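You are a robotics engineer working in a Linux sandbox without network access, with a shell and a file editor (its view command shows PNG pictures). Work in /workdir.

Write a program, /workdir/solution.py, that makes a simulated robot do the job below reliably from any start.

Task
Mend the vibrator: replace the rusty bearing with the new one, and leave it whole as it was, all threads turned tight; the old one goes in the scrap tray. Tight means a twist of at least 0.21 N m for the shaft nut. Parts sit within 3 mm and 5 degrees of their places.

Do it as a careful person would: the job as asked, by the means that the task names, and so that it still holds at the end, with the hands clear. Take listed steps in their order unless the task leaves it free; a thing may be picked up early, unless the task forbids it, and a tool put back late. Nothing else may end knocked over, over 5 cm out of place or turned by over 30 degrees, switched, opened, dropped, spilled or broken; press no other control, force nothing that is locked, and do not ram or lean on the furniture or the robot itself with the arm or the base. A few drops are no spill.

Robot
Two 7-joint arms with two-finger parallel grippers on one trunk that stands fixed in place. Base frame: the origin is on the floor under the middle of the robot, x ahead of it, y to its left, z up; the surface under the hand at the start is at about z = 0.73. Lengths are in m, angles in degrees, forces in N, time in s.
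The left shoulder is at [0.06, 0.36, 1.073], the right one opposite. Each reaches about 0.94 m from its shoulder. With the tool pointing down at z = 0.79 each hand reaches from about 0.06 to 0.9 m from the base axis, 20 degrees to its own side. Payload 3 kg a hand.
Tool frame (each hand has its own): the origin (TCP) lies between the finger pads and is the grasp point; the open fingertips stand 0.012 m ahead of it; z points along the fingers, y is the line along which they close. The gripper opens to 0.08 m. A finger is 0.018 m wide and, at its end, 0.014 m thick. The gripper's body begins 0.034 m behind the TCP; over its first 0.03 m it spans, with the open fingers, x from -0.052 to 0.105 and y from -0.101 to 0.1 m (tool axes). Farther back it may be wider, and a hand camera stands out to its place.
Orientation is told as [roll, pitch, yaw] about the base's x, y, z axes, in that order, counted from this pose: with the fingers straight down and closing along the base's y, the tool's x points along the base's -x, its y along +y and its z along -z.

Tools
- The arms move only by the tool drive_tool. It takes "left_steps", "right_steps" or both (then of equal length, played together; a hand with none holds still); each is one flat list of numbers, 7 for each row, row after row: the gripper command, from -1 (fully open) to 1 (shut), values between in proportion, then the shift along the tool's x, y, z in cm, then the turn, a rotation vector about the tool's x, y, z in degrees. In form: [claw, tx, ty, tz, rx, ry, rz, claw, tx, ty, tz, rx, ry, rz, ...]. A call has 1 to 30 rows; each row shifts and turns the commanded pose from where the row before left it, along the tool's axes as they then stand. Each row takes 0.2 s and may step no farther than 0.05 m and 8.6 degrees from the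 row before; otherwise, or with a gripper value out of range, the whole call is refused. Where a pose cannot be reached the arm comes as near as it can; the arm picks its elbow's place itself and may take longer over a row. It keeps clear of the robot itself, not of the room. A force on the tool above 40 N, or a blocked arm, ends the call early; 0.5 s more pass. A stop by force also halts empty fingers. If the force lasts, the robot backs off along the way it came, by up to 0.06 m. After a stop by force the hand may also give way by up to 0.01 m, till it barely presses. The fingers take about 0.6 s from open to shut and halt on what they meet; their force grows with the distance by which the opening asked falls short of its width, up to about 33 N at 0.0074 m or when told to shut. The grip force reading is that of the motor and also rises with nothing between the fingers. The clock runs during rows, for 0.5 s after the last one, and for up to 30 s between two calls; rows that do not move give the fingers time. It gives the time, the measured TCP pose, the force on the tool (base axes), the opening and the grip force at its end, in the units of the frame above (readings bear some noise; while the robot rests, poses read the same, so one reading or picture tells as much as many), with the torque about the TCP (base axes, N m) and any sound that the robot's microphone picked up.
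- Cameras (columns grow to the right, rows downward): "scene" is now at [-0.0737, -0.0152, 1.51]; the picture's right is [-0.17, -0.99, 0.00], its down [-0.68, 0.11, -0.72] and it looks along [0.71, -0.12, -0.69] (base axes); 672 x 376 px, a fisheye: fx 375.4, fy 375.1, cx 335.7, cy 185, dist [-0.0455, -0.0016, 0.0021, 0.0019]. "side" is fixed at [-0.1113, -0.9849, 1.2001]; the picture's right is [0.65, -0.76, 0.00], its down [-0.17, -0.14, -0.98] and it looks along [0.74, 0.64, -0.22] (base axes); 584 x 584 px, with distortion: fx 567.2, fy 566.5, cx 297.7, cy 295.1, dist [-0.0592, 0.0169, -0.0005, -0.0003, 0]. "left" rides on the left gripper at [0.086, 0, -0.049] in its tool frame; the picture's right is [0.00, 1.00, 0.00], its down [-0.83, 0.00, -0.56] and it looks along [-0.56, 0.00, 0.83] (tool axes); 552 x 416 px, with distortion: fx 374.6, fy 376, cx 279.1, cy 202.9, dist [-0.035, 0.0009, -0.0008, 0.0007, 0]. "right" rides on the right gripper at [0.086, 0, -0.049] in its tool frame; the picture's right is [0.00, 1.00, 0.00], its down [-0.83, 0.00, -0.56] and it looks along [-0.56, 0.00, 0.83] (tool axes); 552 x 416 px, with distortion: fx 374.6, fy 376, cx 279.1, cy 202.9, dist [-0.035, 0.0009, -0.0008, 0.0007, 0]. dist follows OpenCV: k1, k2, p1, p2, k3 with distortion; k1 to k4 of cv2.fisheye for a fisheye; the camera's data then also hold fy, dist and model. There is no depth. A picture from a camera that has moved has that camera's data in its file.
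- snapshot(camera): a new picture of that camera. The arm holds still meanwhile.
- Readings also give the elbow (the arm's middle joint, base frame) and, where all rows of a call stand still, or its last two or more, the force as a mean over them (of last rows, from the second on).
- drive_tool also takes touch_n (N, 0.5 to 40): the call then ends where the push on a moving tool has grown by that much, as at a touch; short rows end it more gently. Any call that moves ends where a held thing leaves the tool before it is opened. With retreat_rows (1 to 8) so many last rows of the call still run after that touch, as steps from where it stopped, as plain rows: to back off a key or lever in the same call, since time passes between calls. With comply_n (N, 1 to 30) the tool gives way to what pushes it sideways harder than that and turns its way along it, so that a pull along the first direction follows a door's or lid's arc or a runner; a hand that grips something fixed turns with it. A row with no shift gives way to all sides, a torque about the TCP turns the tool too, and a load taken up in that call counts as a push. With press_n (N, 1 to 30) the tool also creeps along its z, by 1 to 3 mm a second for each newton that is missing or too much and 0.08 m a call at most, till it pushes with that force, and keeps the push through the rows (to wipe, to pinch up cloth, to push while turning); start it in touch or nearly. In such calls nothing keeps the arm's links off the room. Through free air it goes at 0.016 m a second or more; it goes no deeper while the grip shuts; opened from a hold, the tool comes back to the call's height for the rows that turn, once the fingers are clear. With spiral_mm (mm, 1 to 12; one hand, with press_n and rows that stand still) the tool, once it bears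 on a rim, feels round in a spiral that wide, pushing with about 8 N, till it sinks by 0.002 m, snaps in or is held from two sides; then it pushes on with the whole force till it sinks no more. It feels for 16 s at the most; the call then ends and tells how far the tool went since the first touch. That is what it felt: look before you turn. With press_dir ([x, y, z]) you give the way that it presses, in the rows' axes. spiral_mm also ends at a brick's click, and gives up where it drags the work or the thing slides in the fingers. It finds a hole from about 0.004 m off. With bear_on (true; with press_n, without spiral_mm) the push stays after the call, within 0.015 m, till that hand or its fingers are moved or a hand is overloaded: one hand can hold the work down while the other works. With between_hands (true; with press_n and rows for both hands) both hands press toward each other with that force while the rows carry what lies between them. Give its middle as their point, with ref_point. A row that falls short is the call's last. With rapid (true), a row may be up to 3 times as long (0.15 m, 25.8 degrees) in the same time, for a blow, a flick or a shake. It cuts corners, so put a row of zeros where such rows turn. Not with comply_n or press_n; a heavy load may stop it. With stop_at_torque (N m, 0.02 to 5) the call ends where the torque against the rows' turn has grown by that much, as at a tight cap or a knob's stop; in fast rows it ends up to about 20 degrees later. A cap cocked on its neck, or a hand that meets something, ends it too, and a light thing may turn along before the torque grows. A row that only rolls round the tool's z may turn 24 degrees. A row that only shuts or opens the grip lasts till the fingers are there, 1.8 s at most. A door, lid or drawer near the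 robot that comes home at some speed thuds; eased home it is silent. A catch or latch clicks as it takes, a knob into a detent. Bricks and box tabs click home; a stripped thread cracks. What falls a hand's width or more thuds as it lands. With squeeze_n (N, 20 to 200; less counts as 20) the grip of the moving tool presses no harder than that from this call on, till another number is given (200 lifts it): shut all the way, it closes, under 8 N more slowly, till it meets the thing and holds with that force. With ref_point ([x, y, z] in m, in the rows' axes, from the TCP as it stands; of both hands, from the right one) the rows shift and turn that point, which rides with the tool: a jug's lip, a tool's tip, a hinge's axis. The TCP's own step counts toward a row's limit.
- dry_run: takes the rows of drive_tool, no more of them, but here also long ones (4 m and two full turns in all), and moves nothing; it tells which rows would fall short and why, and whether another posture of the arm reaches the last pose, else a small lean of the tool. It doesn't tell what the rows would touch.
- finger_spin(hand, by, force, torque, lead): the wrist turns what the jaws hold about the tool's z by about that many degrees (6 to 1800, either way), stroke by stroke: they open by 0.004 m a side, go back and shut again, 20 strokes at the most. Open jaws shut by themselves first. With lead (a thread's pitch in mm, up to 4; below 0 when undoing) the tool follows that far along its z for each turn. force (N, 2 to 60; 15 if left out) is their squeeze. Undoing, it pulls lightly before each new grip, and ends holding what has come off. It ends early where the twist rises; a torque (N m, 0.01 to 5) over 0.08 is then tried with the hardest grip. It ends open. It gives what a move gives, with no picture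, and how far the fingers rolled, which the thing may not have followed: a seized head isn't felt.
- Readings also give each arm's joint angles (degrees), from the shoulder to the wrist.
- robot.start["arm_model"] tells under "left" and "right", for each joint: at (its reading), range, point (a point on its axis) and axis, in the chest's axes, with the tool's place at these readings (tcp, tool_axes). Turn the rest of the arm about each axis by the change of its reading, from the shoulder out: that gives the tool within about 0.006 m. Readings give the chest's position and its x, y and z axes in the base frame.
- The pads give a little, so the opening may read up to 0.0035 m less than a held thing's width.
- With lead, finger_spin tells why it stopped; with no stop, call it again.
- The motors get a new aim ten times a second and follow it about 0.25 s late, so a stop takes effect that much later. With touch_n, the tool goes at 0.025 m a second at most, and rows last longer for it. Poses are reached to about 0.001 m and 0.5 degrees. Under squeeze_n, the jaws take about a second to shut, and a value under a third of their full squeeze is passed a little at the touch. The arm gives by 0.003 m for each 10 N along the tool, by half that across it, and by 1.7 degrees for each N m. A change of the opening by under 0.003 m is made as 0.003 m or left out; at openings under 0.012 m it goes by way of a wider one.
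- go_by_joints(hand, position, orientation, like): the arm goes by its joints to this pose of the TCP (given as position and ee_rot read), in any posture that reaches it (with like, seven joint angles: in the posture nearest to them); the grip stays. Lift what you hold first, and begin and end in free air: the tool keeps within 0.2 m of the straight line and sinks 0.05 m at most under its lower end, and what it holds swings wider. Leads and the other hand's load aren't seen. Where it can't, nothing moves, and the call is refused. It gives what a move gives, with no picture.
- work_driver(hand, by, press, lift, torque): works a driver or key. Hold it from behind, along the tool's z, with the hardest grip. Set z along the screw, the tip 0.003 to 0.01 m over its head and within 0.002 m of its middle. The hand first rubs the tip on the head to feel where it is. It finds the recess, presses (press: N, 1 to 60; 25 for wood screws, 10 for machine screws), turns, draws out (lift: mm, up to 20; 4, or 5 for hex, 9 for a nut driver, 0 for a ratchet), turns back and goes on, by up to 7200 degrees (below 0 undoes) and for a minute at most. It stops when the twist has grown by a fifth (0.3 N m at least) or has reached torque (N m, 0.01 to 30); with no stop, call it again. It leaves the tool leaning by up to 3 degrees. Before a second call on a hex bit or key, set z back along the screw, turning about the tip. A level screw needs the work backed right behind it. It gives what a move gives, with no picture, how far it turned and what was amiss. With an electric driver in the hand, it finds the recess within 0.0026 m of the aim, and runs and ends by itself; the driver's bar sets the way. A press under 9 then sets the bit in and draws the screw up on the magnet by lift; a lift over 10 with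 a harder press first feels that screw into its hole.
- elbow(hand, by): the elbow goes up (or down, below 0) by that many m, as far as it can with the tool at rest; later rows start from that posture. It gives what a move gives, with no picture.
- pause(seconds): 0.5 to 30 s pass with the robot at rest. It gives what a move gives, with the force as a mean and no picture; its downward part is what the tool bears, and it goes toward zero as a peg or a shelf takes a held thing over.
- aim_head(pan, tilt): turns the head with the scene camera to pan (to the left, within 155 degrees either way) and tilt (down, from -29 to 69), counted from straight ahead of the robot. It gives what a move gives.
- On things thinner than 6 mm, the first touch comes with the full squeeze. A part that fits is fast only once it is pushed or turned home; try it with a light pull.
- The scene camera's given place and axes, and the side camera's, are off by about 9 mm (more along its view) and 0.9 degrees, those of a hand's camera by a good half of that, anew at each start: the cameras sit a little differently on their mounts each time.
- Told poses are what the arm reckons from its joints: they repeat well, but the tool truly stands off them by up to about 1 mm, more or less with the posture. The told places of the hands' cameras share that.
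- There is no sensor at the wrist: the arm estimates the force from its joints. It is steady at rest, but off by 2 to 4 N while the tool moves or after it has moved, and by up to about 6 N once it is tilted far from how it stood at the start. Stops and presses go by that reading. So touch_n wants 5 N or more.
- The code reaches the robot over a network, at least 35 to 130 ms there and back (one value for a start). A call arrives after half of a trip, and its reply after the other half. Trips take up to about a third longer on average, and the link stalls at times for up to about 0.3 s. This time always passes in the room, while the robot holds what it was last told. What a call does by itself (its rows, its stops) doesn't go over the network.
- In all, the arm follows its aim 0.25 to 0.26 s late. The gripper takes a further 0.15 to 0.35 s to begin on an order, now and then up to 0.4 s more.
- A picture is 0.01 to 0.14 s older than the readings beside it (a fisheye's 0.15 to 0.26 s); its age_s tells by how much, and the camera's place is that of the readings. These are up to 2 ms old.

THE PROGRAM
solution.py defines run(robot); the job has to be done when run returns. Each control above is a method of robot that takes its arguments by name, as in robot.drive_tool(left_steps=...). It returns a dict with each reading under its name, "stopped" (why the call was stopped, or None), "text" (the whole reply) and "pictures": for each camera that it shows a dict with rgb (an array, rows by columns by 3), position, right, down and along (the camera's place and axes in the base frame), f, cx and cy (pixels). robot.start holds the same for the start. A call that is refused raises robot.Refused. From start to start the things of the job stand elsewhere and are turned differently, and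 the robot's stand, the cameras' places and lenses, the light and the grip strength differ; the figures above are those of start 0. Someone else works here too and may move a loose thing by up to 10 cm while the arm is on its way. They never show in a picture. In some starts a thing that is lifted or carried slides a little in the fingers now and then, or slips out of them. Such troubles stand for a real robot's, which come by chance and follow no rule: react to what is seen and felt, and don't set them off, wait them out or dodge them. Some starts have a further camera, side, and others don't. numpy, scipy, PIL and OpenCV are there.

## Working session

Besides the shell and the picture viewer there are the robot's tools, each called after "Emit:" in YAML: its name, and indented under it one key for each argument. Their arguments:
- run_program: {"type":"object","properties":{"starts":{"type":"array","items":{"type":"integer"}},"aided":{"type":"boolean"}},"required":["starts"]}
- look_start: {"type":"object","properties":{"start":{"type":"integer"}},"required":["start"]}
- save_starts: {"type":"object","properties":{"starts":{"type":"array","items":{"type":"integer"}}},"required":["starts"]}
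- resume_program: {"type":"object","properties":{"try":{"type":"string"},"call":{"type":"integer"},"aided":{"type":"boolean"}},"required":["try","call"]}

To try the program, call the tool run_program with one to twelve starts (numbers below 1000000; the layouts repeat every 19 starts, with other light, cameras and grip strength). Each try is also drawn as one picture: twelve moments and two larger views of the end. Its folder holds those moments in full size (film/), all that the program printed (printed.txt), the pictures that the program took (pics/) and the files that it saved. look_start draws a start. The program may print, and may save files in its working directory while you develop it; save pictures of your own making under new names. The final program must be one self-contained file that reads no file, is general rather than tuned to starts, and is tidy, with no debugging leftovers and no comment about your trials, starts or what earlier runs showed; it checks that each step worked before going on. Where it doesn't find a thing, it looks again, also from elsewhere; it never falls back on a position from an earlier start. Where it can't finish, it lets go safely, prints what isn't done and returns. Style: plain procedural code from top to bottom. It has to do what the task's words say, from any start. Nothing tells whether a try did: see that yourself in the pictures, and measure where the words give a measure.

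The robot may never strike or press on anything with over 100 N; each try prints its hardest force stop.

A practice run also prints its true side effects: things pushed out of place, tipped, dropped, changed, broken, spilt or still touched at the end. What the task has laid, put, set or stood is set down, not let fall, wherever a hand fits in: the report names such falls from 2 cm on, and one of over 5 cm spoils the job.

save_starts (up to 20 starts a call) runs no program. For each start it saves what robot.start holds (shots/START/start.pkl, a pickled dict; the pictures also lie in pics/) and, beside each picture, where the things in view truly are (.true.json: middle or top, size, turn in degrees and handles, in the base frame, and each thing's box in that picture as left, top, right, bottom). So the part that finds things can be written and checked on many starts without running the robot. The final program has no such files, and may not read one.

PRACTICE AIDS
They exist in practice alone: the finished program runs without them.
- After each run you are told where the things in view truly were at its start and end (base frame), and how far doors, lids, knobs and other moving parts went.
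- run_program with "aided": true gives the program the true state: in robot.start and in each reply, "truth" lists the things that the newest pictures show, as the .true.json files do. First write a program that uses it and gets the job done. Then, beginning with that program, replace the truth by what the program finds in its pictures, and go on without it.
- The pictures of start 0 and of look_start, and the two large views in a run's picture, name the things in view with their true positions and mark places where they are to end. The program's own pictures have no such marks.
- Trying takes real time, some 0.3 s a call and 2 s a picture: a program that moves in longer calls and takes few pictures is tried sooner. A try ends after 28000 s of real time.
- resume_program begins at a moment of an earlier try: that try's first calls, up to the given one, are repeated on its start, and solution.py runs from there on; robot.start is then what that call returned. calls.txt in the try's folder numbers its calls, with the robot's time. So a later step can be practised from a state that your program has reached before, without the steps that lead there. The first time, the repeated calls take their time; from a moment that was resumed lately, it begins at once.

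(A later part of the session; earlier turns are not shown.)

```bash
cd /workdir && cat src/b_motion.py src/z_debug.py
```

```text
# ---------------------------------------------------------------- room for the hands

SIDE = {'right': 1, 'left': -1}
UPPER_ARM, LOWER_ARM = 0.3265, 0.3925
STUD_TOP = TABLE + 0.161
SEAT = {'cover': 0.080, 'nut': 0.143, 'upper weight': 0.131, 'lower weight': 0.119, 'spacer': 0.107,
        'old bearing': 0.087, 'new bearing': 0.087}
MAP_CORNER, MAP_CELL, MAP_SHAPE = np.array([0.1, -0.9]), 0.004, (300, 450)


def cells(points):
    index = np.round((points[..., :2] - MAP_CORNER) / MAP_CELL).astype(np.int32)
    return np.clip(index, 0, np.array(MAP_SHAPE, np.int32) - 1)


def grown(grid, by):
    size = 2 * round(by / MAP_CELL) + 1
    return cv2.dilate(grid, cv2.getStructuringElement(cv2.MORPH_ELLIPSE, (size, size)))


def loose_things(without):
    return {name: pose[0] for name, pose in S['at'].items() if name != without and name not in S['stack']}


def terrain(without, margin):
    """A map of the heights of the table and all on it but one part, grown sideways by margin."""
    top = np.maximum(S['leaflet'], TABLE)

    def add(outline, z, filled=True):
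        layer, corners = np.zeros_like(top), [np.ascontiguousarray(cells(outline)[:, ::-1])]
        if filled:
            cv2.fillPoly(layer, corners, z)
        else:
            cv2.polylines(layer, corners, True, z, 2)
        np.maximum(top, layer, out=top)

    bolts = [(circle(0.007) + corner, 0.016) for corner in box(0.13, 0.13)]
    motor = [(box(0.16, 0.16), 0.008), (circle(0.058), 0.08), (box(0.04, 0.052) + [0.06, 0], 0.06),
             (circle(0.046), 0.087), (circle(0.008), STUD_TOP - TABLE)]
    stack = [(circle(PARTS[name]['radius']), SEAT[name] + PARTS[name]['height'])
             for name in S['stack'] if name != without]
    for yaw in S['motor yaws']:
        for outline, height in motor + bolts + stack:
            add(S['axis'][:2] + outline @ level(yaw)[:2, :2].T, TABLE + height)
    for name in loose_things(without):
        points = place(S['at'][name], PARTS[name]['points'])
        add(hull(points[:, :2]), points[:, 2].max(), filled=name != 'tray')
    return grown(top, margin)


def block(xs, ys, zs):
    spans = [np.linspace(a, b, int(abs(b - a) / 0.012) + 2) for a, b in (xs, ys, zs)]
    return np.stack(np.meshgrid(*spans), -1).reshape(-1, 3)


HAND = np.vstack([block((-0.022, 0.022), (-0.102, 0.102), (-0.034, -0.045)),
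                  block((-0.032, 0.032), (-0.102, 0.102), (-0.06, -0.1)),
                  block((-0.052, -0.03), (-0.03, 0.03), (-0.045, -0.075)),
                  block((0.03, 0.106), (-0.025, 0.025), (-0.034, -0.075)),
                  block((-0.05, 0.05), (-0.05, 0.05), (-0.11, -0.16))])
JAW = np.vstack([block((-0.009, 0.009), (0, 0.014), (0.012, -0.01)),
                 block((-0.011, 0.011), (0.012, 0.036), (-0.028, -0.034))])
FOREARM = block((-0.2, 0.05), (-0.05, 0.05), (-0.075, -0.07))


def shoulder(hand):
    return np.array(S['now']['chest position']) + [0.06, -0.36 * SIDE[hand], 0]


def heading(hand, point):
    x, y = point[:2] - shoulder(hand)[:2]
    return np.degrees(np.arctan2(y, x))


def mid_yaw(hand, point):
    """The tool's yaw at this point with the wrist midway between its stops."""
    return heading(hand, point) + 45 * SIDE[hand]


def wrist_yaw(hand, pose):
    middle = mid_yaw(hand, pose[0])
    return middle + wrap(np.degrees(np.arctan2(-pose[1][0, 1], pose[1][1, 1])) - middle)


def lean(axes):
    return 180 - tilt_of(axes)


def wrist_centre(hand, pose):
    behind = pose[0] - 0.207 * pose[1][:, 2]
    inward = shoulder(hand) - behind
    inward -= pose[1][:, 2] * (inward @ pose[1][:, 2])
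    return behind + 0.088 * inward / np.linalg.norm(inward)


def in_reach(hand, pose, spare=0.012):
    """Whether the arm gets to this pose with so much length to spare, and without a flip or stop of the wrist."""
    wrist = wrist_centre(hand, pose)
    x, y, z = wrist - shoulder(hand)
    stretch = np.linalg.norm([x, y, z])
    if not 0.3 < stretch < UPPER_ARM + LOWER_ARM - spare:
        return False
    slope = np.arccos((stretch ** 2 + LOWER_ARM ** 2 - UPPER_ARM ** 2) / (2 * stretch * LOWER_ARM))
    forearm = level(heading(hand, wrist)) @ turn([0, np.degrees(slope - np.arcsin(z / stretch)) + 12, 0])
    _, aside, above = pose[1][:, 2] @ forearm
    twist = abs(wrist_yaw(hand, pose) - mid_yaw(hand, pose[0]))
    outward = pose[1][:2, 2] @ level(heading(hand, pose[0]))[:2, 0]
    return (lean(pose[1]) < 10 or abs(aside) - 0.7 * above > 0.15) and twist < 145 and outward > -0.25


def clearance(hand, pose, opening, room, load=np.zeros((0, 3))):
    """How far hand, forearm and load (points in the tool's frame) stay above the map room."""
    jaw = JAW + [0, opening / 2, 0]
    wrist = wrist_centre(hand, pose)
    points = np.vstack([place(pose, np.vstack([HAND + [0, 0, 0.004], jaw, jaw * [1, -1, 1], load])),
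                        place((wrist, level(heading(hand, wrist))), FOREARM)])
    return (points[:, 2] - room[tuple(cells(points).T)]).min()


def crowded(name, points):
    """Which of these points bring the part near some other loose thing."""
    return sum((np.linalg.norm(points[..., :2] - p[:2], axis=-1) < PARTS[name]['radius'] + PARTS[other]['radius'] + 0.03
                for other, p in loose_things(name).items()), np.zeros(points.shape[:-1])) > 0


def free_spots(name, wish, space):
    """Bare places with space around them for a hand; first those near wish that have a free way to the motor."""
    spots = np.argwhere(S['bare'][::5, ::5]) * 5 * MAP_CELL + MAP_CORNER
    others = [(S['axis'], 0.21)] + [(p, 0.2 if {name, other} & {'cover', 'tray'} else 0.115)
                                    for other, p in loose_things(name).items()]
    for point, gap in others:
        spots = spots[np.linalg.norm(spots - point[:2], axis=1) > gap * space]
    blocked = crowded(name, np.linspace(spots, S['axis'][:2], 20)).any(0)
    spots = spots[np.argsort(np.linalg.norm(spots - wish[:2], axis=1) + 0.12 * blocked)]
    return np.c_[spots, np.full(len(spots), TABLE)]


# ---------------------------------------------------------------- moving the arms

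def call(control, **arguments):
    try:
        reply = getattr(S['robot'], control)(**arguments)
    except S['robot'].Refused as refusal:
        raise RuntimeError(f'the robot refused {control}: {refusal}')
    S['now'].update(reply)
    return reply


def look(camera):
    return make_view(call('snapshot', camera=camera)['pictures'][camera], camera, S['now'])


def tool(hand):
    return told_pose(S['now'], hand)


def raised(pose, by):
    return pose[0] + UP * by, pose[1]


def at_height(pose, z):
    return raised(pose, z - pose[0][2])


def poses_between(hand, start, goal, step):
    """The way from one pose to another; where the tool's lean changes, it bows toward the shoulder."""
    yaw0, yaw1 = wrist_yaw(hand, start), wrist_yaw(hand, goal)
    rest = level(-yaw0) @ start[1]
    tip = Rotation.from_matrix(rest.T @ level(-yaw1) @ goal[1]).as_rotvec(degrees=True)
    inward = (shoulder(hand) - (start[0] + goal[0]) / 2) * [1, 1, 0]
    bow = np.clip(min(0.005 * (np.linalg.norm(tip) - 12), np.linalg.norm(inward) - 0.5), 0, None)
    count = int(max((np.linalg.norm(goal[0] - start[0]) + 3 * bow) / step,
                    (abs(yaw1 - yaw0) + np.linalg.norm(tip)) / 8)) + 1
    return [(start[0] + (goal[0] - start[0]) * t + inward / np.linalg.norm(inward) * bow * np.sin(np.pi * t),
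             level(yaw0 + (yaw1 - yaw0) * t) @ rest @ turn(tip * t)) for t in np.linspace(0, 1, count + 1)]


def rows_along(hand, poses):
    steps = [compose(inverse(a), b) for a, b in zip(poses, poses[1:])]
    return [[S['claw'][hand], *shift * 100, *Rotation.from_matrix(R).as_rotvec(degrees=True)]
            for shift, R in steps] + still(hand)


def still(hand, count=1):
    return [[S['claw'][hand], 0, 0, 0, 0, 0, 0]] * count


def drive(hand, rows, **options):
    """Play rows and keep track of the commanded pose. Returns whether an asked-for stop ended them."""
    for first in range(0, len(rows), 30):
        some = rows[first:first + 30]
        reply = call('drive_tool', **{hand + '_steps': [float(number) for row in some for number in row]}, **options)
        stopped = reply['stopped'] or ''
        last = re.search(r'row (\d+)', stopped)
        for row in some[:int(last[1]) - 1 if last else None]:
            S['aim'][hand] = compose(S['aim'][hand], (np.array(row[1:4]) / 100, turn(row[4:])))
        S['heard'] += re.findall(r'heard: (.*)', reply['text'])
        if "row's line" in stopped:
            S['aim'][hand] = tool(hand)[0], S['aim'][hand][1]
        elif stopped or 'out of reach' in reply['text']:
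            S['aim'][hand] = tool(hand)
        if 'asked' in stopped:
            return True
        if stopped:
            raise RuntimeError(stopped.split(';')[0])
        if np.linalg.norm(tool(hand)[0] - S['aim'][hand][0]) > 0.03:
            S['aim'][hand] = tool(hand)
    return False


def follow(hand, poses, **options):
    touched = drive(hand, rows_along(hand, poses), **options)
    if not options and np.linalg.norm(tool(hand)[0] - poses[-1][0]) > 0.01:
        raise RuntimeError(f'the {hand} arm fell short')
    return touched


def move(hand, goal, step=0.04, **options):
    return follow(hand, poses_between(hand, S['aim'][hand], goal, step), **options)


def settle(hand, goal):
    """Go to a pose, and take up what friction in the joints leaves of the way."""
    for attempt in range(3):
        p, R = tool(hand)
        askew = np.degrees(Rotation.from_matrix(R.T @ goal[1]).magnitude()) > 0.8
        if np.linalg.norm((goal[0] - p)[:2]) < 0.0005 and abs(goal[0][2] - p[2]) < 0.001 and not askew:
            break
        if attempt:
            S['aim'][hand] = goal[0] + 0.7 * (p - goal[0]), R if askew else goal[1]
        move(hand, goal)


def feel(hand, z, force=8, step=0.003):
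    """Go straight up or down to height z; returns whether something stopped the tool on the way."""
    return move(hand, at_height(S['aim'][hand], z), step, touch_n=force)


def travel(hand, goal):
    """Go over all that is in the way. A held part takes a low way clear of other things and ends above the goal."""
    start, opening = S['aim'][hand], 0.04 * (1 - S['claw'][hand])
    name = next((name for name in S['held'] if S['held'][name][0] == hand), None)
    if name:
        load = place(S['held'][name][1], PARTS[name]['body'])
        room, opening = terrain(name, 0.016) + 0.01, S['now'][hand + '_opening']
        room = np.maximum(room, TABLE + (0.038 if name == 'old bearing' else 0.018))
        aside = [level(-45 * SIDE[hand]) @ start[1]] if lean(start[1]) > 10 else []
        detours = [(S['axis'] + level(angle) @ [gap, 0, 0], axes) for axes in (start[1], goal[1], *aside)
                   for angle in range(90, 271, 18) for gap in (0.15, 0.19, 0.27)]
    else:
        load, room, detours = np.zeros((0, 3)), np.maximum(terrain(None, 0.03) + 0.02, TABLE + 0.125), []
    ways, step = [], 0.02 if name else 0.03
    for stops in [[]] + [[stop] for stop in detours if in_reach(hand, stop)]:
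        stops = [at_height(pose, TABLE + 0.1) for pose in [start, *stops, goal]]
        poses = [pose for a, b in zip(stops, stops[1:]) for pose in poses_between(hand, a, b, step)[:-1]] + stops[-1:]
        points = np.array([p for p, _ in poses])
        gone = np.r_[0, np.cumsum(np.linalg.norm(np.diff(points, axis=0), axis=1))]
        heights = np.array([pose[0][2] - clearance(hand, pose, opening, room, load) for pose in poses])
        heights[[0, -1]] = np.maximum(heights[[0, -1]], [start[0][2], goal[0][2]])
        heights = (heights - np.abs(gone - gone[:, None]) * np.sqrt((0.046 / step) ** 2 - 1)).max(1)
        way = [at_height(*pair) for pair in zip(poses, heights)]
        risk = (heights - TABLE) ** 2 + (0.006 * crowded(name, points) if name else 0)
        ways.append((np.hypot(np.diff(gone), np.diff(heights)) @ risk[1:]
                     + 0.002 * sum(not in_reach(hand, pose, 0.004) for pose in way), way))
    way = min(ways, key=lambda way: way[0])[1]
    ends = [way[-1]] if name else poses_between(hand, way[-1], goal, 0.04)
    follow(hand, poses_between(hand, start, way[0], 0.04) + way[1:] + ends[1:])


def claw_for(opening):
    return float(np.clip(1 - opening / 0.04, -1, 1))


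def jaws(hand, opening):
    S['claw'][hand] = claw_for(opening)
    drive(hand, still(hand, 2))


def wound_up(hand, limit):
    """Whether the elbow has wandered sideways by more than limit, or the wrist has flipped."""
    joints = S['now'][hand + '_joint angles']
    return abs(joints[2]) > limit or abs(joints[4]) > 135 or joints[5] < 0


def park(hand):
    """Take a hand out of the way; an arm that has wound itself up goes there by its joints."""
    point = shoulder(hand) + [0.36, -0.2 * SIDE[hand], 0.04]
    yaw = float(heading(hand, point))

    def parked():
        return np.linalg.norm(tool(hand)[0] - point) < 0.02

    if not parked() and not wound_up(hand, 55):
        try:
            travel(hand, (point, tool_axes(yaw, 0)))
        except RuntimeError as mishap:
            print(f'Trouble on the way aside: {mishap}.')
    if not parked() or wound_up(hand, 25):
        drive(hand, rows_along(hand, poses_between(hand, tool(hand), at_height(tool(hand), point[2]), 0.04)))
        call('go_by_joints', hand=hand, position=point.tolist(), orientation=[0, 0, yaw],
             like=[yaw * SIDE[hand], -25, 0, 138, 0, 67, 0])
        S['aim'][hand] = tool(hand)


# ---- development only
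import pickle, traceback, time as _time
np.set_printoptions(precision=4, suppress=True, linewidth=200)
_print = print; _OUT = open('trace.txt', 'w')
def print(*a, **k): _print(*a, file=_OUT, flush=True)
_LOG = []; _N = [0]; _T = {}
_call, _believe, _check_hold, _fit_mount, _run = call, believe, check_hold, fit_mount, run
def _fmt(pose): return f"{(pose[0] * 1000).round(1).tolist()} yaw {yaw_of(pose[1]):.1f} tilt {tilt_of(pose[1]):.1f}"
def _dump():
    pickle.dump(_LOG, open('log.pkl', 'wb'))
def call(control, **arguments):
    import sys
    r = _call(control, **arguments); _N[0] += 1
    fr = sys._getframe(1); names = []
    while fr and len(names) < 4:
        n = fr.f_code.co_name
        if n not in ('drive', 'inner', 'call'): names.append(n)
        fr = fr.f_back
    head = f"#{_N[0]} [{S['now']['time_s']:.0f}] {'<'.join(names)}"
    if control == 'drive_tool':
        h = 'left' if 'left_steps' in arguments else 'right'
        opt = {k: v for k, v in arguments.items() if 'steps' not in k}
        ex = [l for l in r['text'].split('\n') if not l.startswith(('time_s', 'left_', 'right_', 'chest', 'head pan', 'stop')) and 'joints allow' not in l]
        st = (r['stopped'] or '').replace('the commanded pose', '')[:150]
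        if 'changed by as much' in st: st = 'TOUCH ' + st[11:17]
        print(head, h[0], f"n={len(arguments[h + '_steps']) // 7}", opt or '', 'p', r[h + '_position'], 'e', r[h + '_ee_rot'], 'F', r[h + '_wrist_force'], 'Mz', r[h + '_moment'][2], 'o', r[h + '_opening'], 'g', r[h + '_gripper_force'], st, *ex)
    elif control == 'snapshot':
        c = arguments['camera']; print(head, 'PIC', c)
        _LOG.append(dict(n=_N[0], camera=c, now={k: v for k, v in S['now'].items() if k not in ('pictures', 'arm_model')}, picture={k: v for k, v in r['pictures'][c].items() if k != 'rgb'}, mount=dict(S['mount']), white=dict(S['white']), at=dict(S['at']), held=dict(S['held']), stack=list(S['stack']), axis=S.get('axis'), who=names, finds=[]))
        for t in r.get('truth') or []:
            if t['name'] == 'leaflet': continue
            cc = t.get('centre', t.get('top')); key = (t['name'], tuple(cc), t['yaw'], t.get('tilt'))
            if key not in _T: _T[key] = 1; print('        T', t['name'], cc, t['yaw'], t.get('tilt'))
    else: print(head, control, arguments if control != 'dry_run' else '', r['text'][-300:] if control in ('dry_run', 'finger_spin') else '')
    return r
def believe(name, fits, least):
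    out = _believe(name, fits, least); fits = sorted(fits, key=lambda r: -r[1]); far = []
    for p, q in fits:
        if all(np.linalg.norm(p[0] - o[0]) > 0.008 or tilt_of(p[1].T @ o[1]) > 20 for o, _ in far): far.append((p, q))
    print('      find', name, ' | '.join(f'{_fmt(p)} q {q:.2f}' for p, q in far[:2 if len(fits) > 6 else 1]), [round(q, 2) for _, q in far[1:5]], 'NONE' if out is None else '' if np.allclose(out[0], fits[0][0][0]) else 'TAKEN ' + _fmt(out))
    if _LOG: _LOG[-1]['finds'].append((name, fits, out))
    return out
def check_hold(hand, name):
    before = S['held'][name][1]; ok = _check_hold(hand, name); out = S['held'][name][1]; d = compose(inverse(before), out)
    print('      held', name, _fmt(compose(tool(hand), out)), '' if ok else 'UNCLEAR', 'change', _fmt(d)); return ok
def fit_mount(hand, views, centre):
    told = S['mount'][hand]; out = _fit_mount(hand, views, centre); d = compose(inverse(told), S['mount'][hand])
    print('      mount', hand, f'{out * 1000:.2f}', (d[0] * 1000).round(1), Rotation.from_matrix(d[1]).as_rotvec(degrees=True).round(2)); return out
_tighten, _weights_turned, _press_home, _glance = tighten, weights_turned, press_home, glance
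def tighten(hand):
    _tighten(hand); print('TIGHT', S['now'][hand + '_opening'], S['now'][hand + '_moment'][2], S['now'][hand + '_gripper_force'])
def weights_turned():
    out = _weights_turned(); print('WEIGHT', out.round(1), [t['yaw'] for t in S['now'].get('truth') or [] if 'moon' in t['name']]); return out
def press_home(hand, z):
    _press_home(hand, z); print('COVER', S['heard'])
def glance():
    before = dict(S['at']); _glance()
    for k in before:
        if before[k] is not S['at'][k]: print('MOVED', k, before[k][0].round(3), S['at'][k][0].round(3))
def _trace(name):
    f = globals()[name]
    def inner(*a, **k):
        print('==', name, [x for x in a if isinstance(x, (str, int, float, np.floating))])
        return f(*a, **k)
    inner.__name__ = name
    globals()[name] = inner
for _n in ('take_off', 'put_on', 'scrap', 'restage', 'locate', 'pick_up', 'set_down', 'make_safe', 'search', 'drag_clear', 'true_up'): _trace(_n)
def run(robot):
    try: _run(robot)
    except Exception: print(traceback.format_exc()[-700:])
    finally:
        _dump(); pickle.dump({k: v for k, v in S.items() if k not in ('robot', 'now')}, open('state.pkl', 'wb'))
        print('END', S['now']['time_s'], 'calls', _N[0], 'pics', len(_LOG), 'cpu', round(_time.process_time()))
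def _resume(robot, run):
    S.update(pickle.load(open(f'/workdir/runs/{run}/state.pkl', 'rb'))); S['robot'] = robot; S['now'] = dict(robot.start); S['aim'] = {h: tool(h) for h in SIDE}
    S['claw'] = {h: 1 if S['now'][h + '_gripper_force'] > 10 else claw_for(S['now'][h + '_opening']) for h in SIDE}
```

```bash
cd /workdir && cat src/a_vision.py
```

```text
"""Replace the rusty bearing of the vibrator motor and put the motor together again.

Lengths are in m and angles in degrees, in the base frame. A part's pose is (p, R): p lies on the
axis of its bore, in its underside. A tool orientation is (yaw, pitch), with the yaw counted on
through whole turns so that the wrist is never wound past its stops.
"""
import re
from itertools import product

import cv2
import numpy as np
from scipy.optimize import least_squares
from scipy.spatial.transform import Rotation

S = {}
TABLE = 0.73
UP = np.array([0.0, 0.0, 1.0])


# ---------------------------------------------------------------- geometry and part models

def turn(vector):
    return Rotation.from_rotvec(vector, degrees=True).as_matrix()


def level(yaw):
    return turn([0, 0, yaw])


def tool_axes(yaw, pitch):
    return level(yaw) @ turn([0, pitch, 0]) @ np.diag([-1.0, 1.0, -1.0])


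def yaw_of(R):
    return np.degrees(np.arctan2(R[1, 0] - R[0, 1], R[0, 0] + R[1, 1]))


def tilt_of(R):
    return np.degrees(np.arccos(np.clip(R[2, 2], -1, 1)))


def wrap(angle, period=360):
    return (angle + period / 2) % period - period / 2


def circle(radius, x=0.0, corners=64, start=0.0):
    a = np.radians(start) + np.arange(corners) * 2 * np.pi / corners
    return np.c_[x + radius * np.cos(a), radius * np.sin(a)]


def box(length, width):
    return np.array([[1, 1], [-1, 1], [-1, -1], [1, -1]]) * [length / 2, width / 2]


def hull(*outlines):
    return cv2.convexHull(np.vstack(outlines).astype(np.float32))[:, 0].astype(float)


def along_outline(outline, z, spacing):
    """Evenly spaced points of a closed outline at height z, and their tangents."""
    closed = np.vstack([outline, outline[:1]])
    side = np.diff(closed, axis=0)
    ends = np.r_[0, np.cumsum(np.linalg.norm(side, axis=1))]
    count = max(12, int(ends[-1] / spacing))
    s = (np.arange(count) + 0.5) * ends[-1] / count
    i = np.searchsorted(ends, s) - 1
    tangent = side[i] / np.diff(ends)[i, None]
    points = closed[i] + tangent * (s - ends[i])[:, None]
    return np.c_[points, np.full(count, z)], np.c_[tangent, np.zeros(count)]


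def model(layers, period, hue, toppled):
    """A part made of layers (outline, from z, to z); a layer that goes down is a hole.

    period is the turn after which the part looks the same (0: round) and hue its range of hues.
    toppled lists the other ways in which it can lie, as a tip and a turn about its own axis.
    """
    radius = max(np.linalg.norm(outline, axis=1).max() for outline, _, _ in layers)
    cell = radius / 100
    heights, floors = np.zeros((2, 205, 205), np.float32)
    edges = []
    for outline, z0, z1 in layers:
        inside = cv2.fillPoly(np.zeros_like(heights), [np.round((outline / cell + 102) * 16).astype(np.int32)],
                              1, shift=4) > 0
        floors[inside & (heights == 0)] = z0
        heights[inside] = z1
        edges += [along_outline(outline, z, radius / 20) for z in {z0, z1}]
    rows, columns = 8 * np.array(np.nonzero(heights[::8, ::8]))
    points, spots = np.vstack([e[0] for e in edges]), (np.c_[columns, rows] - 102) * cell
    top, floor = (np.c_[spots, z[rows, columns]][::len(spots) // 40] for z in (heights, floors))
    return dict(radius=radius, height=float(heights.max()), heights=heights, floors=floors, period=period, hue=hue,
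                solids=[layer for layer in layers if layer[2] > layer[1]], body=np.vstack([points[::3], top, floor]),
                core=floor + (top - floor) * np.resize([0.9, 0.2, 0.6], (len(top), 1)),
                points=points, tangents=np.vstack([e[1] for e in edges]),
                toppled=[turn([0, tip, 0]) @ level(spin) for tip, spin in toppled])


def edges_of(name, pose, eye):
    """Points and tangents of a part's rims, and of the lines along which its flanks turn from the eye."""
    part, (p, R) = PARTS[name], pose
    points, tangents = [part['points']], [part['tangents']]
    for outline, z0, z1 in part['solids']:
        rays, sides = outline - ((eye - p) @ R)[:2], np.roll(outline, -1, 0) - outline
        facing = rays[:, 0] * sides[:, 1] > rays[:, 1] * sides[:, 0]
        heights = np.arange(z0, z1, part['radius'] / 20)[1:]
        for corner in outline[facing != np.roll(facing, 1)]:
            points.append(np.c_[np.tile(corner, (len(heights), 1)), heights])
            tangents.append(np.tile(UP, (len(heights), 1)))
    return p + np.vstack(points) @ R.T, np.vstack(tangents) @ R.T


HALF_MOON = hull(circle(0.038)[circle(0.038)[:, 0] > -1e-6], circle(0.015))
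WEIGHT = model([(HALF_MOON, 0, 0.012), (box(0.0122, 0.0122), 0.012, 0)], 360, (-20, 12), [(90, 0), (90, 157)])
BEARING = [(hull(circle(0.021), circle(0.009, 0.031), circle(0.009, -0.031)), 0, 0.008),
           (circle(0.0039, 0.031), 0.008, 0), (circle(0.0039, -0.031), 0.008, 0),
           (circle(0.020), 0.008, 0.020), (circle(0.0165), 0.020, 0.020),
           (circle(0.0118), 0.020, 0.020), (circle(0.0085), 0.020, 0)]
PARTS = {
    'cover': model([(circle(0.0498), 0, 0.0907), (circle(0.0126), 0.0907, 0.1126)], 0, (32, 68),
                   [(90, 0), (150, 0)]),
    'nut': model([(circle(0.009), 0, 0.0054), (circle(0.015, corners=12), 0.0054, 0.0164),
                  (circle(0.00425), 0.0164, 0)], 30, (28, 68), [(180, 0), (90, 15), (42, 15)]),
    'upper weight': WEIGHT,
    'lower weight': WEIGHT,
    'spacer': model([(circle(0.014), 0, 0.012), (circle(0.0085), 0.012, 0)], 0, None, [(90, 0), (27, 0)]),
    'old bearing': model(BEARING, 180, (8, 36), [(180, 0), (158, 0), (92, 67), (92, -67)]),
    'new bearing': model(BEARING, 180, (195, 245), [(180, 0), (158, 0), (92, 67), (92, -67)]),
    'tray': model([(hull(*[circle(0.01) + corner for corner in box(0.1395, 0.0995)]), 0.003, 0.0285)], 180,
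                  (-20, 12), []),
    'shaft': model([(circle(0.008), 0, 0.056), (circle(0.004), 0.056, 0.074)], 0, None, []),
}


# ---------------------------------------------------------------- cameras

def slab(*sections):
    return np.array([[x, y, z] for half, y0, y1, z in sections for x in (-half, half) for y in (y0, y1)])


FINGER = [slab((0.009, 0.0015, 0.0150, 0.0105), (0.009, 0.0015, 0.016, -0.010)),
          slab((0.0105, 0.008, 0.016, -0.005), (0.0115, 0.012, 0.038, -0.034))]


def told_pose(reading, hand):
    roll, pitch, yaw = reading[hand + '_ee_rot']
    axes = level(yaw) @ turn([0, pitch, 0]) @ turn([roll, 0, 0]) @ tool_axes(0, 0)
    return np.array(reading[hand + '_position'], float), axes


def compose(a, b):
    return a[0] + a[1] @ b[0], a[1] @ b[1]


def place(pose, points):
    return pose[0] + points @ pose[1].T


def inverse(pose):
    return -pose[1].T @ pose[0], pose[1].T


def make_view(picture, camera, reading):
    """A picture with its camera's place; that of a hand's camera follows from the tool and the mount."""
    view = dict(picture, camera=camera, image=picture['rgb'].astype(np.float32))
    view['free'] = np.ones(view['image'].shape[:2], np.float32)
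    u, _, v = np.linalg.svd(np.array([view['right'], view['down'], view['along']]).T)
    view['eye'], view['axes'] = np.array(view['position'], float), u @ v
    if camera != 'scene':
        position, axes = view['tool'] = told_pose(reading, camera)
        mount = S['mount'].setdefault(camera, compose(inverse(view['tool']), (view['eye'], view['axes'])))
        view['eye'], view['axes'] = compose(view['tool'], mount)
        for side in (-1, 1):
            for piece in FINGER:
                corners = (piece + [0, reading[camera + '_opening'] / 2, 0]) * [1, side, 1]
                outline = hull(project(view, position + corners @ axes.T))
                cv2.fillConvexPoly(view['free'], np.round(outline).astype(np.int32), 0)
    return view


def project(view, points):
    x, y, z = np.moveaxis((points - view['eye']) @ view['axes'], -1, 0)
    a, b = x / np.maximum(z, 1e-4), y / np.maximum(z, 1e-4)
    r2 = a * a + b * b + 1e-12
    if view['model'] == 'fisheye':
        angle = np.arctan(np.sqrt(r2))
        gain = angle * np.polyval([*view['dist'][::-1], 1], angle ** 2) / np.sqrt(r2)
        a, b = a * gain, b * gain
    else:
        k1, k2, p1, p2, k3 = view['dist']
        r2 = np.minimum(r2, 2)
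        gain = np.polyval([k3, k2, k1, 1], r2)
        a, b = (a * gain + 2 * p1 * a * b + p2 * (r2 + 2 * a * a),
                b * gain + 2 * p2 * a * b + p1 * (r2 + 2 * b * b))
    return np.stack([view['f'] * a + view['cx'], view['fy'] * b + view['cy']], -1)


def sample(image, pixels):
    return cv2.remap(image, np.clip(pixels, -9, 9999).astype(np.float32), None, cv2.INTER_LINEAR)


def from_above(view, corner, cell, shape, z):
    """The picture laid onto the plane at height z (rows along x), and where it shows that plane."""
    x, y = np.meshgrid(corner[0] + np.arange(shape[0]) * cell, corner[1] + np.arange(shape[1]) * cell,
                       indexing='ij')
    pixels = project(view, np.stack([x, y, np.full(x.shape, z)], -1))
    return sample(view['image'], pixels), sample(view['free'], pixels) > 0.999


def has_hue(image, camera, hues):
    """Where an image shows a clear colour in this range, with the grey table taken as white."""
    hsv = cv2.cvtColor(image / S['white'][camera], cv2.COLOR_RGB2HSV)
    return ((hsv[..., 0] - hues[0]) % 360 < hues[1] - hues[0]) & (hsv[..., 1] > 0.24) & (hsv[..., 2] > 0.12)


def hidden(points, eye, name, pose):
    """Which points the part at this pose hides from the eye."""
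    part = PARTS[name]
    start, goal = (points - pose[0]) @ pose[1], (eye - pose[0]) @ pose[1]
    way = (goal - start) / np.linalg.norm(goal - start, axis=1, keepdims=True)
    steps = np.geomspace(0.05 * part['radius'], 2 * (part['radius'] + part['height']), 50)
    ray = start[:, None] + way[:, None] * steps[:, None]
    cells = ray[..., :2] * 100 / part['radius'] + 102
    top, floor = sample(part['heights'], cells), sample(part['floors'], cells)
    body = sample((part['heights'] > 0).astype(np.float32), cells) > 0.99
    return (body & (ray[..., 2] < top - 0.0003) & (ray[..., 2] > floor + 0.0001)).any(1)


def table_matches(views, centre):
    """Pairs of rays, each in its camera's axes, that two views cast onto the same spot of the table."""
    cell, size, half, slack = 0.0008, 420, 22, 36
    corner = centre[:2] - cell * size / 2
    maps = []
    for view in views:
        image, seen = from_above(view, corner, cell, (size, size), TABLE)
        grey = np.log(image.mean(2) + 5)
        grain = (cv2.GaussianBlur(grey, (0, 0), 1.2) - cv2.GaussianBlur(grey, (0, 0), 6))
        seen = cv2.erode(seen.astype(np.uint8), np.ones((15, 15)))
        maps.append((np.clip(grain, -0.12, 0.12) * seen, cv2.erode(seen, np.ones((2 * half, 2 * half)))))
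    pairs = []
    grid = range(half + slack, size - half - slack, 30)
    for i, j in zip(*np.triu_indices(len(views), 1)):
        for r, c in ((r, c) for r in grid for c in grid if maps[i][1][r, c] and maps[j][1][r, c]):
            wide = half + slack
            alike = cv2.matchTemplate(maps[j][0][r - wide:r + wide + 1, c - wide:c + wide + 1],
                                      maps[i][0][r - half:r + half + 1, c - half:c + half + 1],
                                      cv2.TM_CCOEFF_NORMED)
            a, b = np.unravel_index(alike.argmax(), alike.shape)
            if alike[a, b] < 0.65 or min(a, b) == 0 or max(a, b) == 2 * slack:
                continue
            shift = [k - slack + (v[2] - v[0]) / (4 * v[1] - 2 * v[0] - 2 * v[2] + 1e-9)
                     for k, v in ((a, alike[a - 1:a + 2, b]), (b, alike[a, b - 1:b + 2]))]
            spots = [np.r_[corner + (np.array([r, c]) + s) * cell, TABLE] for s in (0, shift)]
            pairs.append([np.r_[k, (spot - views[k]['eye']) @ views[k]['axes']] for k, spot in zip((i, j), spots)])
    return np.array(pairs).reshape(-1, 2, 4)


def fit_mount(hand, views, centre):
    """Set the camera's mount so that the table's grain agrees in all views; returns the misfit."""
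    told = S['mount'][hand]
    places = np.array([view['tool'][0] for view in views])
    axes = np.array([view['tool'][1] for view in views])
    x = np.zeros(7)
    for _ in range(2):
        pairs = table_matches(views, centre)
        if len(pairs) < 60:
            return np.inf
        index = pairs[..., 0].astype(int)

        def mount(x):
            return compose(told, (x[:3] / 1000, turn(x[3:6])))

        def misfit(x):
            offset, turned = mount(x)
            eye = (places + axes @ offset)[index]
            ray = np.einsum('npab,npb->npa', (axes @ turned)[index], pairs[..., 1:])
            spot = eye + ray * (TABLE + x[6] / 1000 - eye[..., 2:]) / ray[..., 2:]
            return np.r_[(spot[:, 0] - spot[:, 1])[:, :2].ravel() * 1000, x / [5, 5, 8, 0.5, 0.5, 0.5, 0.3]]

        solved = least_squares(misfit, x, loss='cauchy', f_scale=0.6)
        x = solved.x
        for view in views:
            view['eye'], view['axes'] = compose(view['tool'], mount(x))
    S['mount'][hand] = mount(x)
    return float(np.median(np.abs(solved.fun))) / 1000


# ---------------------------------------------------------------- finding parts in a picture

def guesses(view, name, centre, reach, rest=np.eye(3)):
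    """The likeliest poses of a part within reach of centre, by its colour and edges; rest tells how it lies."""
    part, eye = PARTS[name], view['eye']
    heights = part['body'] @ rest[2]
    plane, origin = centre[2] + np.ptp(heights) * 0.7, centre - UP * heights.min() * (tilt_of(rest) > 0)
    cell = max(part['radius'] / 40, min(eye[2] - plane, 0.9) / 300, 0.0008)
    half = reach + 1.5 * max(part['radius'], part['height']) + 0.02
    corner, size = centre[:2] - half, int(2 * half / cell)
    image, seen = from_above(view, corner, cell, (size, size), plane)
    image = cv2.GaussianBlur(image, (0, 0), 0.7)
    slope = np.gradient(image, axis=0) + 1j * np.gradient(image, axis=1)
    edge = (slope ** 2).sum(2) / ((np.abs(slope) ** 2).sum(2) + 80)
    edge *= cv2.erode(seen.astype(np.uint8), np.ones((7, 7)))
    edge = cv2.GaussianBlur(edge.real, (0, 0), 1) + 1j * cv2.GaussianBlur(edge.imag, (0, 0), 1)
    paint = has_hue(image, view['camera'], part['hue']) & seen if part['hue'] else seen

    def look_up(grid, places, points):
        gain = (eye[2] - plane) / (eye[2] - origin[2] - points[:, 2])
        index = [np.clip((((places[:, k, None] + points[:, k] - eye[k]) * gain + eye[k] - corner[k]) / cell
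                          + 0.5).astype(int), 0, size - 1) for k in (0, 1)]
        return grid[index[0], index[1]]

    steps = np.arange(-reach, reach + cell, 1.5 * cell)
    places = np.stack(np.meshgrid(steps, steps), -1).reshape(-1, 2)
    places = centre[:2] + places[np.linalg.norm(places, axis=1) <= reach + cell]
    around = np.vstack([part['core'][::4] @ (level(yaw) @ rest).T for yaw in range(0, 360, 90)])
    places = places[look_up(paint, places, around).mean(1) > 0.15]
    best, best_yaw = np.full(len(places), -1.0), np.zeros(len(places))
    for yaw in np.arange(0, (part['period'] or 1) if abs(rest[2, 2]) > 0.99 else 360, 6):
        R = level(yaw) @ rest
        points, tangents = (values[::3] for values in edges_of(name, (origin, R), eye))
        shown = ~hidden(points, eye, name, (origin, R))
        course = ((tangents + (eye - points) * tangents[:, 2:] / (points - eye)[:, 2:]) @ [1, 1j, 0])[shown]
        score = -(look_up(edge, places, points[shown] - origin) @ np.exp(-2j * np.angle(course))).real / shown.sum()
        score += 0.3 * look_up(paint, places, part['core'] @ R.T).mean(1)
        best_yaw[score > best] = yaw
        best = np.maximum(best, score)
    found = []
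    while len(found) < 4 and len(best) and best.max() > 0:
        i = best.argmax()
        found.append(((np.r_[places[i], origin[2]], level(best_yaw[i]) @ rest), best[i]))
        best[np.linalg.norm(places - places[i], axis=1) < 0.3 * part['radius']] = 0
    return found


def edges_near(view, name, pose, pivot, others):
    """The picture's edges on either side of each edge point that the part shows at this pose.

    Returns their strengths and offsets (px), how each point moves across its edge as the part
    shifts and turns about pivot, and the offset that still counts as a match.
    """
    points, tangents = edges_of(name, pose, view['eye'])
    shown = ~np.any([hidden(points, view['eye'], *thing) for thing in [(name, pose), *others]], axis=0)
    pixels = project(view, points)
    tangent = project(view, points + 1e-4 * tangents) - pixels
    tangent /= np.linalg.norm(tangent, axis=1, keepdims=True) + 1e-12
    normal = tangent[:, ::-1] * [1, -1]
    shown &= sample(view['free'], pixels[:, None] + normal[:, None] * [[-3], [0], [3]]).min(1) > 0.999
    if shown.sum() < 25:
        return None
    points, pixels, tangent, normal = points[shown], pixels[shown], tangent[shown], normal[shown]
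    offsets = np.arange(-16, 16.1, 0.5)
    line = pixels[:, None] + normal[:, None] * offsets[:, None]

    def strength(way, other_way):
        step = sum(sample(view['image'], line + (k * other_way + way)[:, None])
                   - sample(view['image'], line + (k * other_way - way)[:, None]) for k in (-1, 0, 1))
        return np.linalg.norm(step, axis=2) / 3

    edge = np.maximum(strength(normal, tangent) - strength(tangent, normal), 0)
    edge *= sample(cv2.erode(view['free'], np.ones((5, 5))), line) > 0.999
    peak, where = np.zeros_like(edge), np.tile(offsets, (len(edge), 1))
    inner, before, after = edge[:, 1:-1], edge[:, :-2], edge[:, 2:]
    peak[:, 1:-1] = ((inner > before) & (inner >= after)) * inner ** 2 / (inner ** 2 + 15 ** 2)
    where[:, 1:-1] += 0.25 * np.clip((after - before) / np.maximum(2 * inner - before - after, 1e-6), -1, 1)
    motions = [*np.eye(3), *(np.cross(axis, points - pivot) for axis in np.eye(3))]
    slopes = np.stack([((project(view, points + 1e-5 * m) - pixels) * normal).sum(1) / 1e-5 for m in motions], 1)
    tolerance = np.maximum(1.2, 0.0004 * view['f'] / np.linalg.norm(points - view['eye'], axis=1))
    return peak, where, slopes, tolerance[:, None]


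def fit(views, name, pose, leeway, others=(), blur=3.0):
    """Pull a part's edges onto those of the pictures; others are the things that may hide it.

    leeway tells how far the pose may be off: shifts (mm) and turns along the base's axes.
    Returns the pose and how well the edges agree, from 0 to 1; of several views, in the second best.
    """
    part, (p, R) = PARTS[name], pose
    unit = np.array(leeway, float) * np.repeat([0.001, np.pi / 180], 3)
    moved, middle = np.zeros(6), UP * part['height'] * 0.7
    for width in (blur, blur / 2, 1.0, 0.8):
        pivot = p + R @ middle
        found = [edges for view in views if (edges := edges_near(view, name, (p, R), pivot, others))]
        if len(found) < min(len(views), 2):
            return (p, R), 0.0
        peak, where, slopes, _ = (np.vstack(values) for values in zip(*found))
        slopes, step = slopes * unit, np.zeros(6)
        for _ in range(8):
            pull = peak * np.exp(-0.5 * ((where - (slopes @ step)[:, None]) / width) ** 2)
            trust = pull.sum(1) / (pull.sum(1) + 0.2)
            target = (pull * where).sum(1) / (pull.sum(1) + 1e-9)
            weighted = slopes.T * trust / (4 * width ** 2)
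            step = np.linalg.solve(weighted @ slopes + np.eye(6), weighted @ target - moved)
        moved += step
        R = turn(np.degrees(step[3:] * unit[3:])) @ R
        p = pivot + step[:3] * unit[:3] - R @ middle
    agreement = [(peak * np.exp(-0.5 * ((where - (slopes @ (step * unit))[:, None]) / tolerance) ** 2)).max(1).sum()
                 / max(len(peak), 0.3 * len(part['points'])) for peak, where, slopes, tolerance in found]
    return (p, R), float(sorted(agreement)[-2:][0])
```

```bash
cd /workdir && ls runs | tail -15 && grep -n "Trouble\|== \|moon" runs/029_start146/trace.txt | cut -c1-170 | head -120
```

```text
028_start126
028_start128
028_start140
029_start138
029_start142
029_start143
029_start144
029_start145
029_start146
029_start147
029_start148
029_start149
029_start151
029_start152
029_start153
27:== take_off ['cover']
38:== set_down ['cover']
50:        T half-moon weight [0.669, -0.1, 0.855] -90.0 0
51:        T half-moon weight [0.669, -0.1, 0.867] -90.0 0
54:== take_off ['nut']
104:== set_down ['nut']
107:        T half-moon weight [0.668, -0.1, 0.855] -90.0 0
108:        T half-moon weight [0.668, -0.1, 0.867] -90.0 0
118:== take_off ['upper weight']
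127:== set_down ['upper weight']
130:        T half-moon weight [0.53, -0.281, 0.755] -90.0 0
136:        T half-moon weight [0.53, -0.28, 0.736] -90.0 0
139:== take_off ['lower weight']
151:Trouble with the lower weight: stopped in row 6 (right hand): the held thing left the tool.
152:== make_safe []
154:Trouble with the lower weight: stopped in row 1 (right hand): the force on the tool passed its limit at 51 N (the readings are from after the stop).
155:== make_safe []
157:== locate ['lower weight']
158:== search ['lower weight', 0.06]
171:== take_off ['lower weight']
182:== set_down ['lower weight']
184:Trouble with the lower weight: stopped in row 9 (right hand): the held thing left the tool.
185:== make_safe []
188:== locate ['lower weight']
189:== search ['lower weight', 0.17]
193:        T half-moon weight [0.704, -0.22, 0.755] 172.0 90
203:== take_off ['lower weight']
204:== restage ['lower weight']
205:== drag_clear ['lower weight']
211:== locate ['lower weight']
212:== search ['lower weight', 0.17]
215:        T half-moon weight [0.701, -0.24, 0.736] 153.0 180
223:== pick_up ['lower weight', 'right', np.float64(129.49914911334287), 0]
232:== set_down ['lower weight']
235:        T half-moon weight [0.649, -0.32, 0.756] 90.0 180
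241:        T half-moon weight [0.649, -0.32, 0.736] 90.0 180
244:== take_off ['spacer']
252:== set_down ['spacer']
264:== take_off ['old bearing']
273:== set_down ['old bearing']
285:== scrap ['old bearing']
303:== pick_up ['old bearing', 'left', np.float64(280.13970652289856), 0]
326:== put_on ['new bearing']
327:== restage ['new bearing']
328:== pick_up ['new bearing', 'right', np.float64(421.29361589262993), 0]
338:== set_down ['new bearing']
349:== pick_up ['new bearing', 'right', np.float64(124.7579722443336), 42]
371:== put_on ['spacer']
372:== pick_up ['spacer', 'right', 125, 42]
394:== put_on ['lower weight']
395:== pick_up ['lower weight', 'right', np.float64(90.18716018274338), 0]
406:        T half-moon weight [0.669, -0.1, 0.909] 90.0 180
415:        T half-moon weight [0.669, -0.1, 0.855] 94.0 180
418:== put_on ['upper weight']
419:== pick_up ['upper weight', 'right', np.float64(90.45648503467856), 0]
430:        T half-moon weight [0.669, -0.1, 0.907] -90.0 0
440:        T half-moon weight [0.669, -0.1, 0.855] 94.0 179
441:        T half-moon weight [0.668, -0.1, 0.867] -86.0 1
444:== true_up ['upper weight']
451:== put_on ['nut']
452:== pick_up ['nut', 'right', 0, 0]
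545:        T half-moon weight [0.669, -0.099, 0.855] 89.0 180
546:        T half-moon weight [0.669, -0.099, 0.867] -92.0 0
550:== true_up ['nut']
557:== put_on ['cover']
558:== pick_up ['cover', 'right', 0, 0]
```

```bash
cd /workdir && grep -n -B14 -A6 "does not snap" runs/029_start147/trace.txt | cut -c1-260; ls runs/029_start147
```

```text
485-#359 [670] look<check_hold<check_hold<thread_on PIC right
486-        T weight cover [0.728, -0.148, 0.958] -90.0 0
487-      held cover [727.6, -147.6, 900.8] yaw -1.2 tilt 0.3  change [-0.2, 0.2, 0.3] yaw -0.5 tilt 0.2
488-#360 [672] follow<move<settle<thread_on r n=2  p [0.7277, -0.1482, 1.0023] e [-0.2, -0.3, 0.2] F [1.3, 1.4, -1.1] Mz 0.1 o 0.0249 g 46.9 
489-#361 [672] follow<move<settle<thread_on r n=2  p [0.7296, -0.1489, 1.0028] e [-0.2, -0.3, 0.2] F [0.2, 1.9, -1.5] Mz 0.1 o 0.0249 g 47.3 
490-#362 [674] follow<move<settle<thread_on r n=2  p [0.7295, -0.1488, 1.0028] e [-0.2, -0.3, 0.2] F [0.3, 1.9, -1.5] Mz 0.09 o 0.0249 g 47.1 
491-#363 [680] follow<move<feel<thread_on r n=30 {'touch_n': 7} p [0.7304, -0.1501, 0.9176] e [-0.2, -0.3, 0.2] F [-0.3, 0.1, 3.7] Mz 0.14 o 0.0249 g 47.4 
492-#364 [681] follow<move<feel<thread_on r n=2 {'touch_n': 7} p [0.7308, -0.1499, 0.9176] e [-0.2, -0.3, 0.2] F [-1.9, -0.2, 7.4] Mz 0.15 o 0.0249 g 47.1 
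493-#365 [683] follow<move<feel<press_home r n=9 {'touch_n': 35} p [0.7319, -0.1492, 0.9169] e [-0.2, -0.7, 0.1] F [-3.1, -1.2, 23.5] Mz 0.09 o 0.0249 g 47.3 
494-#366 [684] follow<move<press_home<press_home r n=2  p [0.7302, -0.1497, 0.9183] e [-0.2, -0.1, 0.1] F [1.1, 0.9, -2.5] Mz 0.12 o 0.0249 g 46.2 
495-#367 [686] follow<move<feel<press_home r n=7 {'touch_n': 35} p [0.7319, -0.1494, 0.9169] e [-0.2, -0.6, 0.2] F [-2.5, -0.1, 22.4] Mz 0.09 o 0.0249 g 46.7 
496-#368 [687] follow<move<press_home<press_home r n=2  p [0.7306, -0.1501, 0.9184] e [-0.2, -0.1, 0.1] F [0.8, 1.6, -2.4] Mz 0.07 o 0.0249 g 47.2 
497-#369 [689] follow<move<feel<press_home r n=5 {'touch_n': 35} p [0.7317, -0.1493, 0.917] e [-0.2, -0.6, 0.2] F [-2.8, -0.2, 21.4] Mz 0.15 o 0.0249 g 47.2 
498-#370 [690] follow<move<press_home<press_home r n=2  p [0.73, -0.1499, 0.9188] e [-0.1, -0.1, 0.1] F [1.0, 1.2, -2.1] Mz 0.05 o 0.0249 g 47.2 
499:Trouble with the cover: the cover does not snap on.
500-== make_safe []
501-#371 [691] follow<move<feel<make_safe r n=2 {'touch_n': 8} p [0.7303, -0.1501, 0.9179] e [-0.2, 0.0, 0.1] F [0.7, 0.5, -1.4] Mz 0.12 o 0.0249 g 46.9 
502-#372 [692] jaws<let_go<make_safe<persist r n=2  p [0.7303, -0.1501, 0.9179] e [-0.2, -0.1, 0.1] F [0.3, 0.3, -0.2] Mz 0.18 o 0.0501 g 0.1 
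503-#373 [696] follow<move<feel<make_safe r n=14 {'touch_n': 20} p [0.7301, -0.1499, 0.9793] e [-0.2, 0.0, 0.1] F [0.8, 1.2, -1.3] Mz 0.11 o 0.0501 g 0.2 
504-== locate ['cover']
505-== search ['cover', 0.06]
calls.txt
film
film.png
log.pkl
pics
printed.txt
solution.py
state.pkl
trace.txt
```

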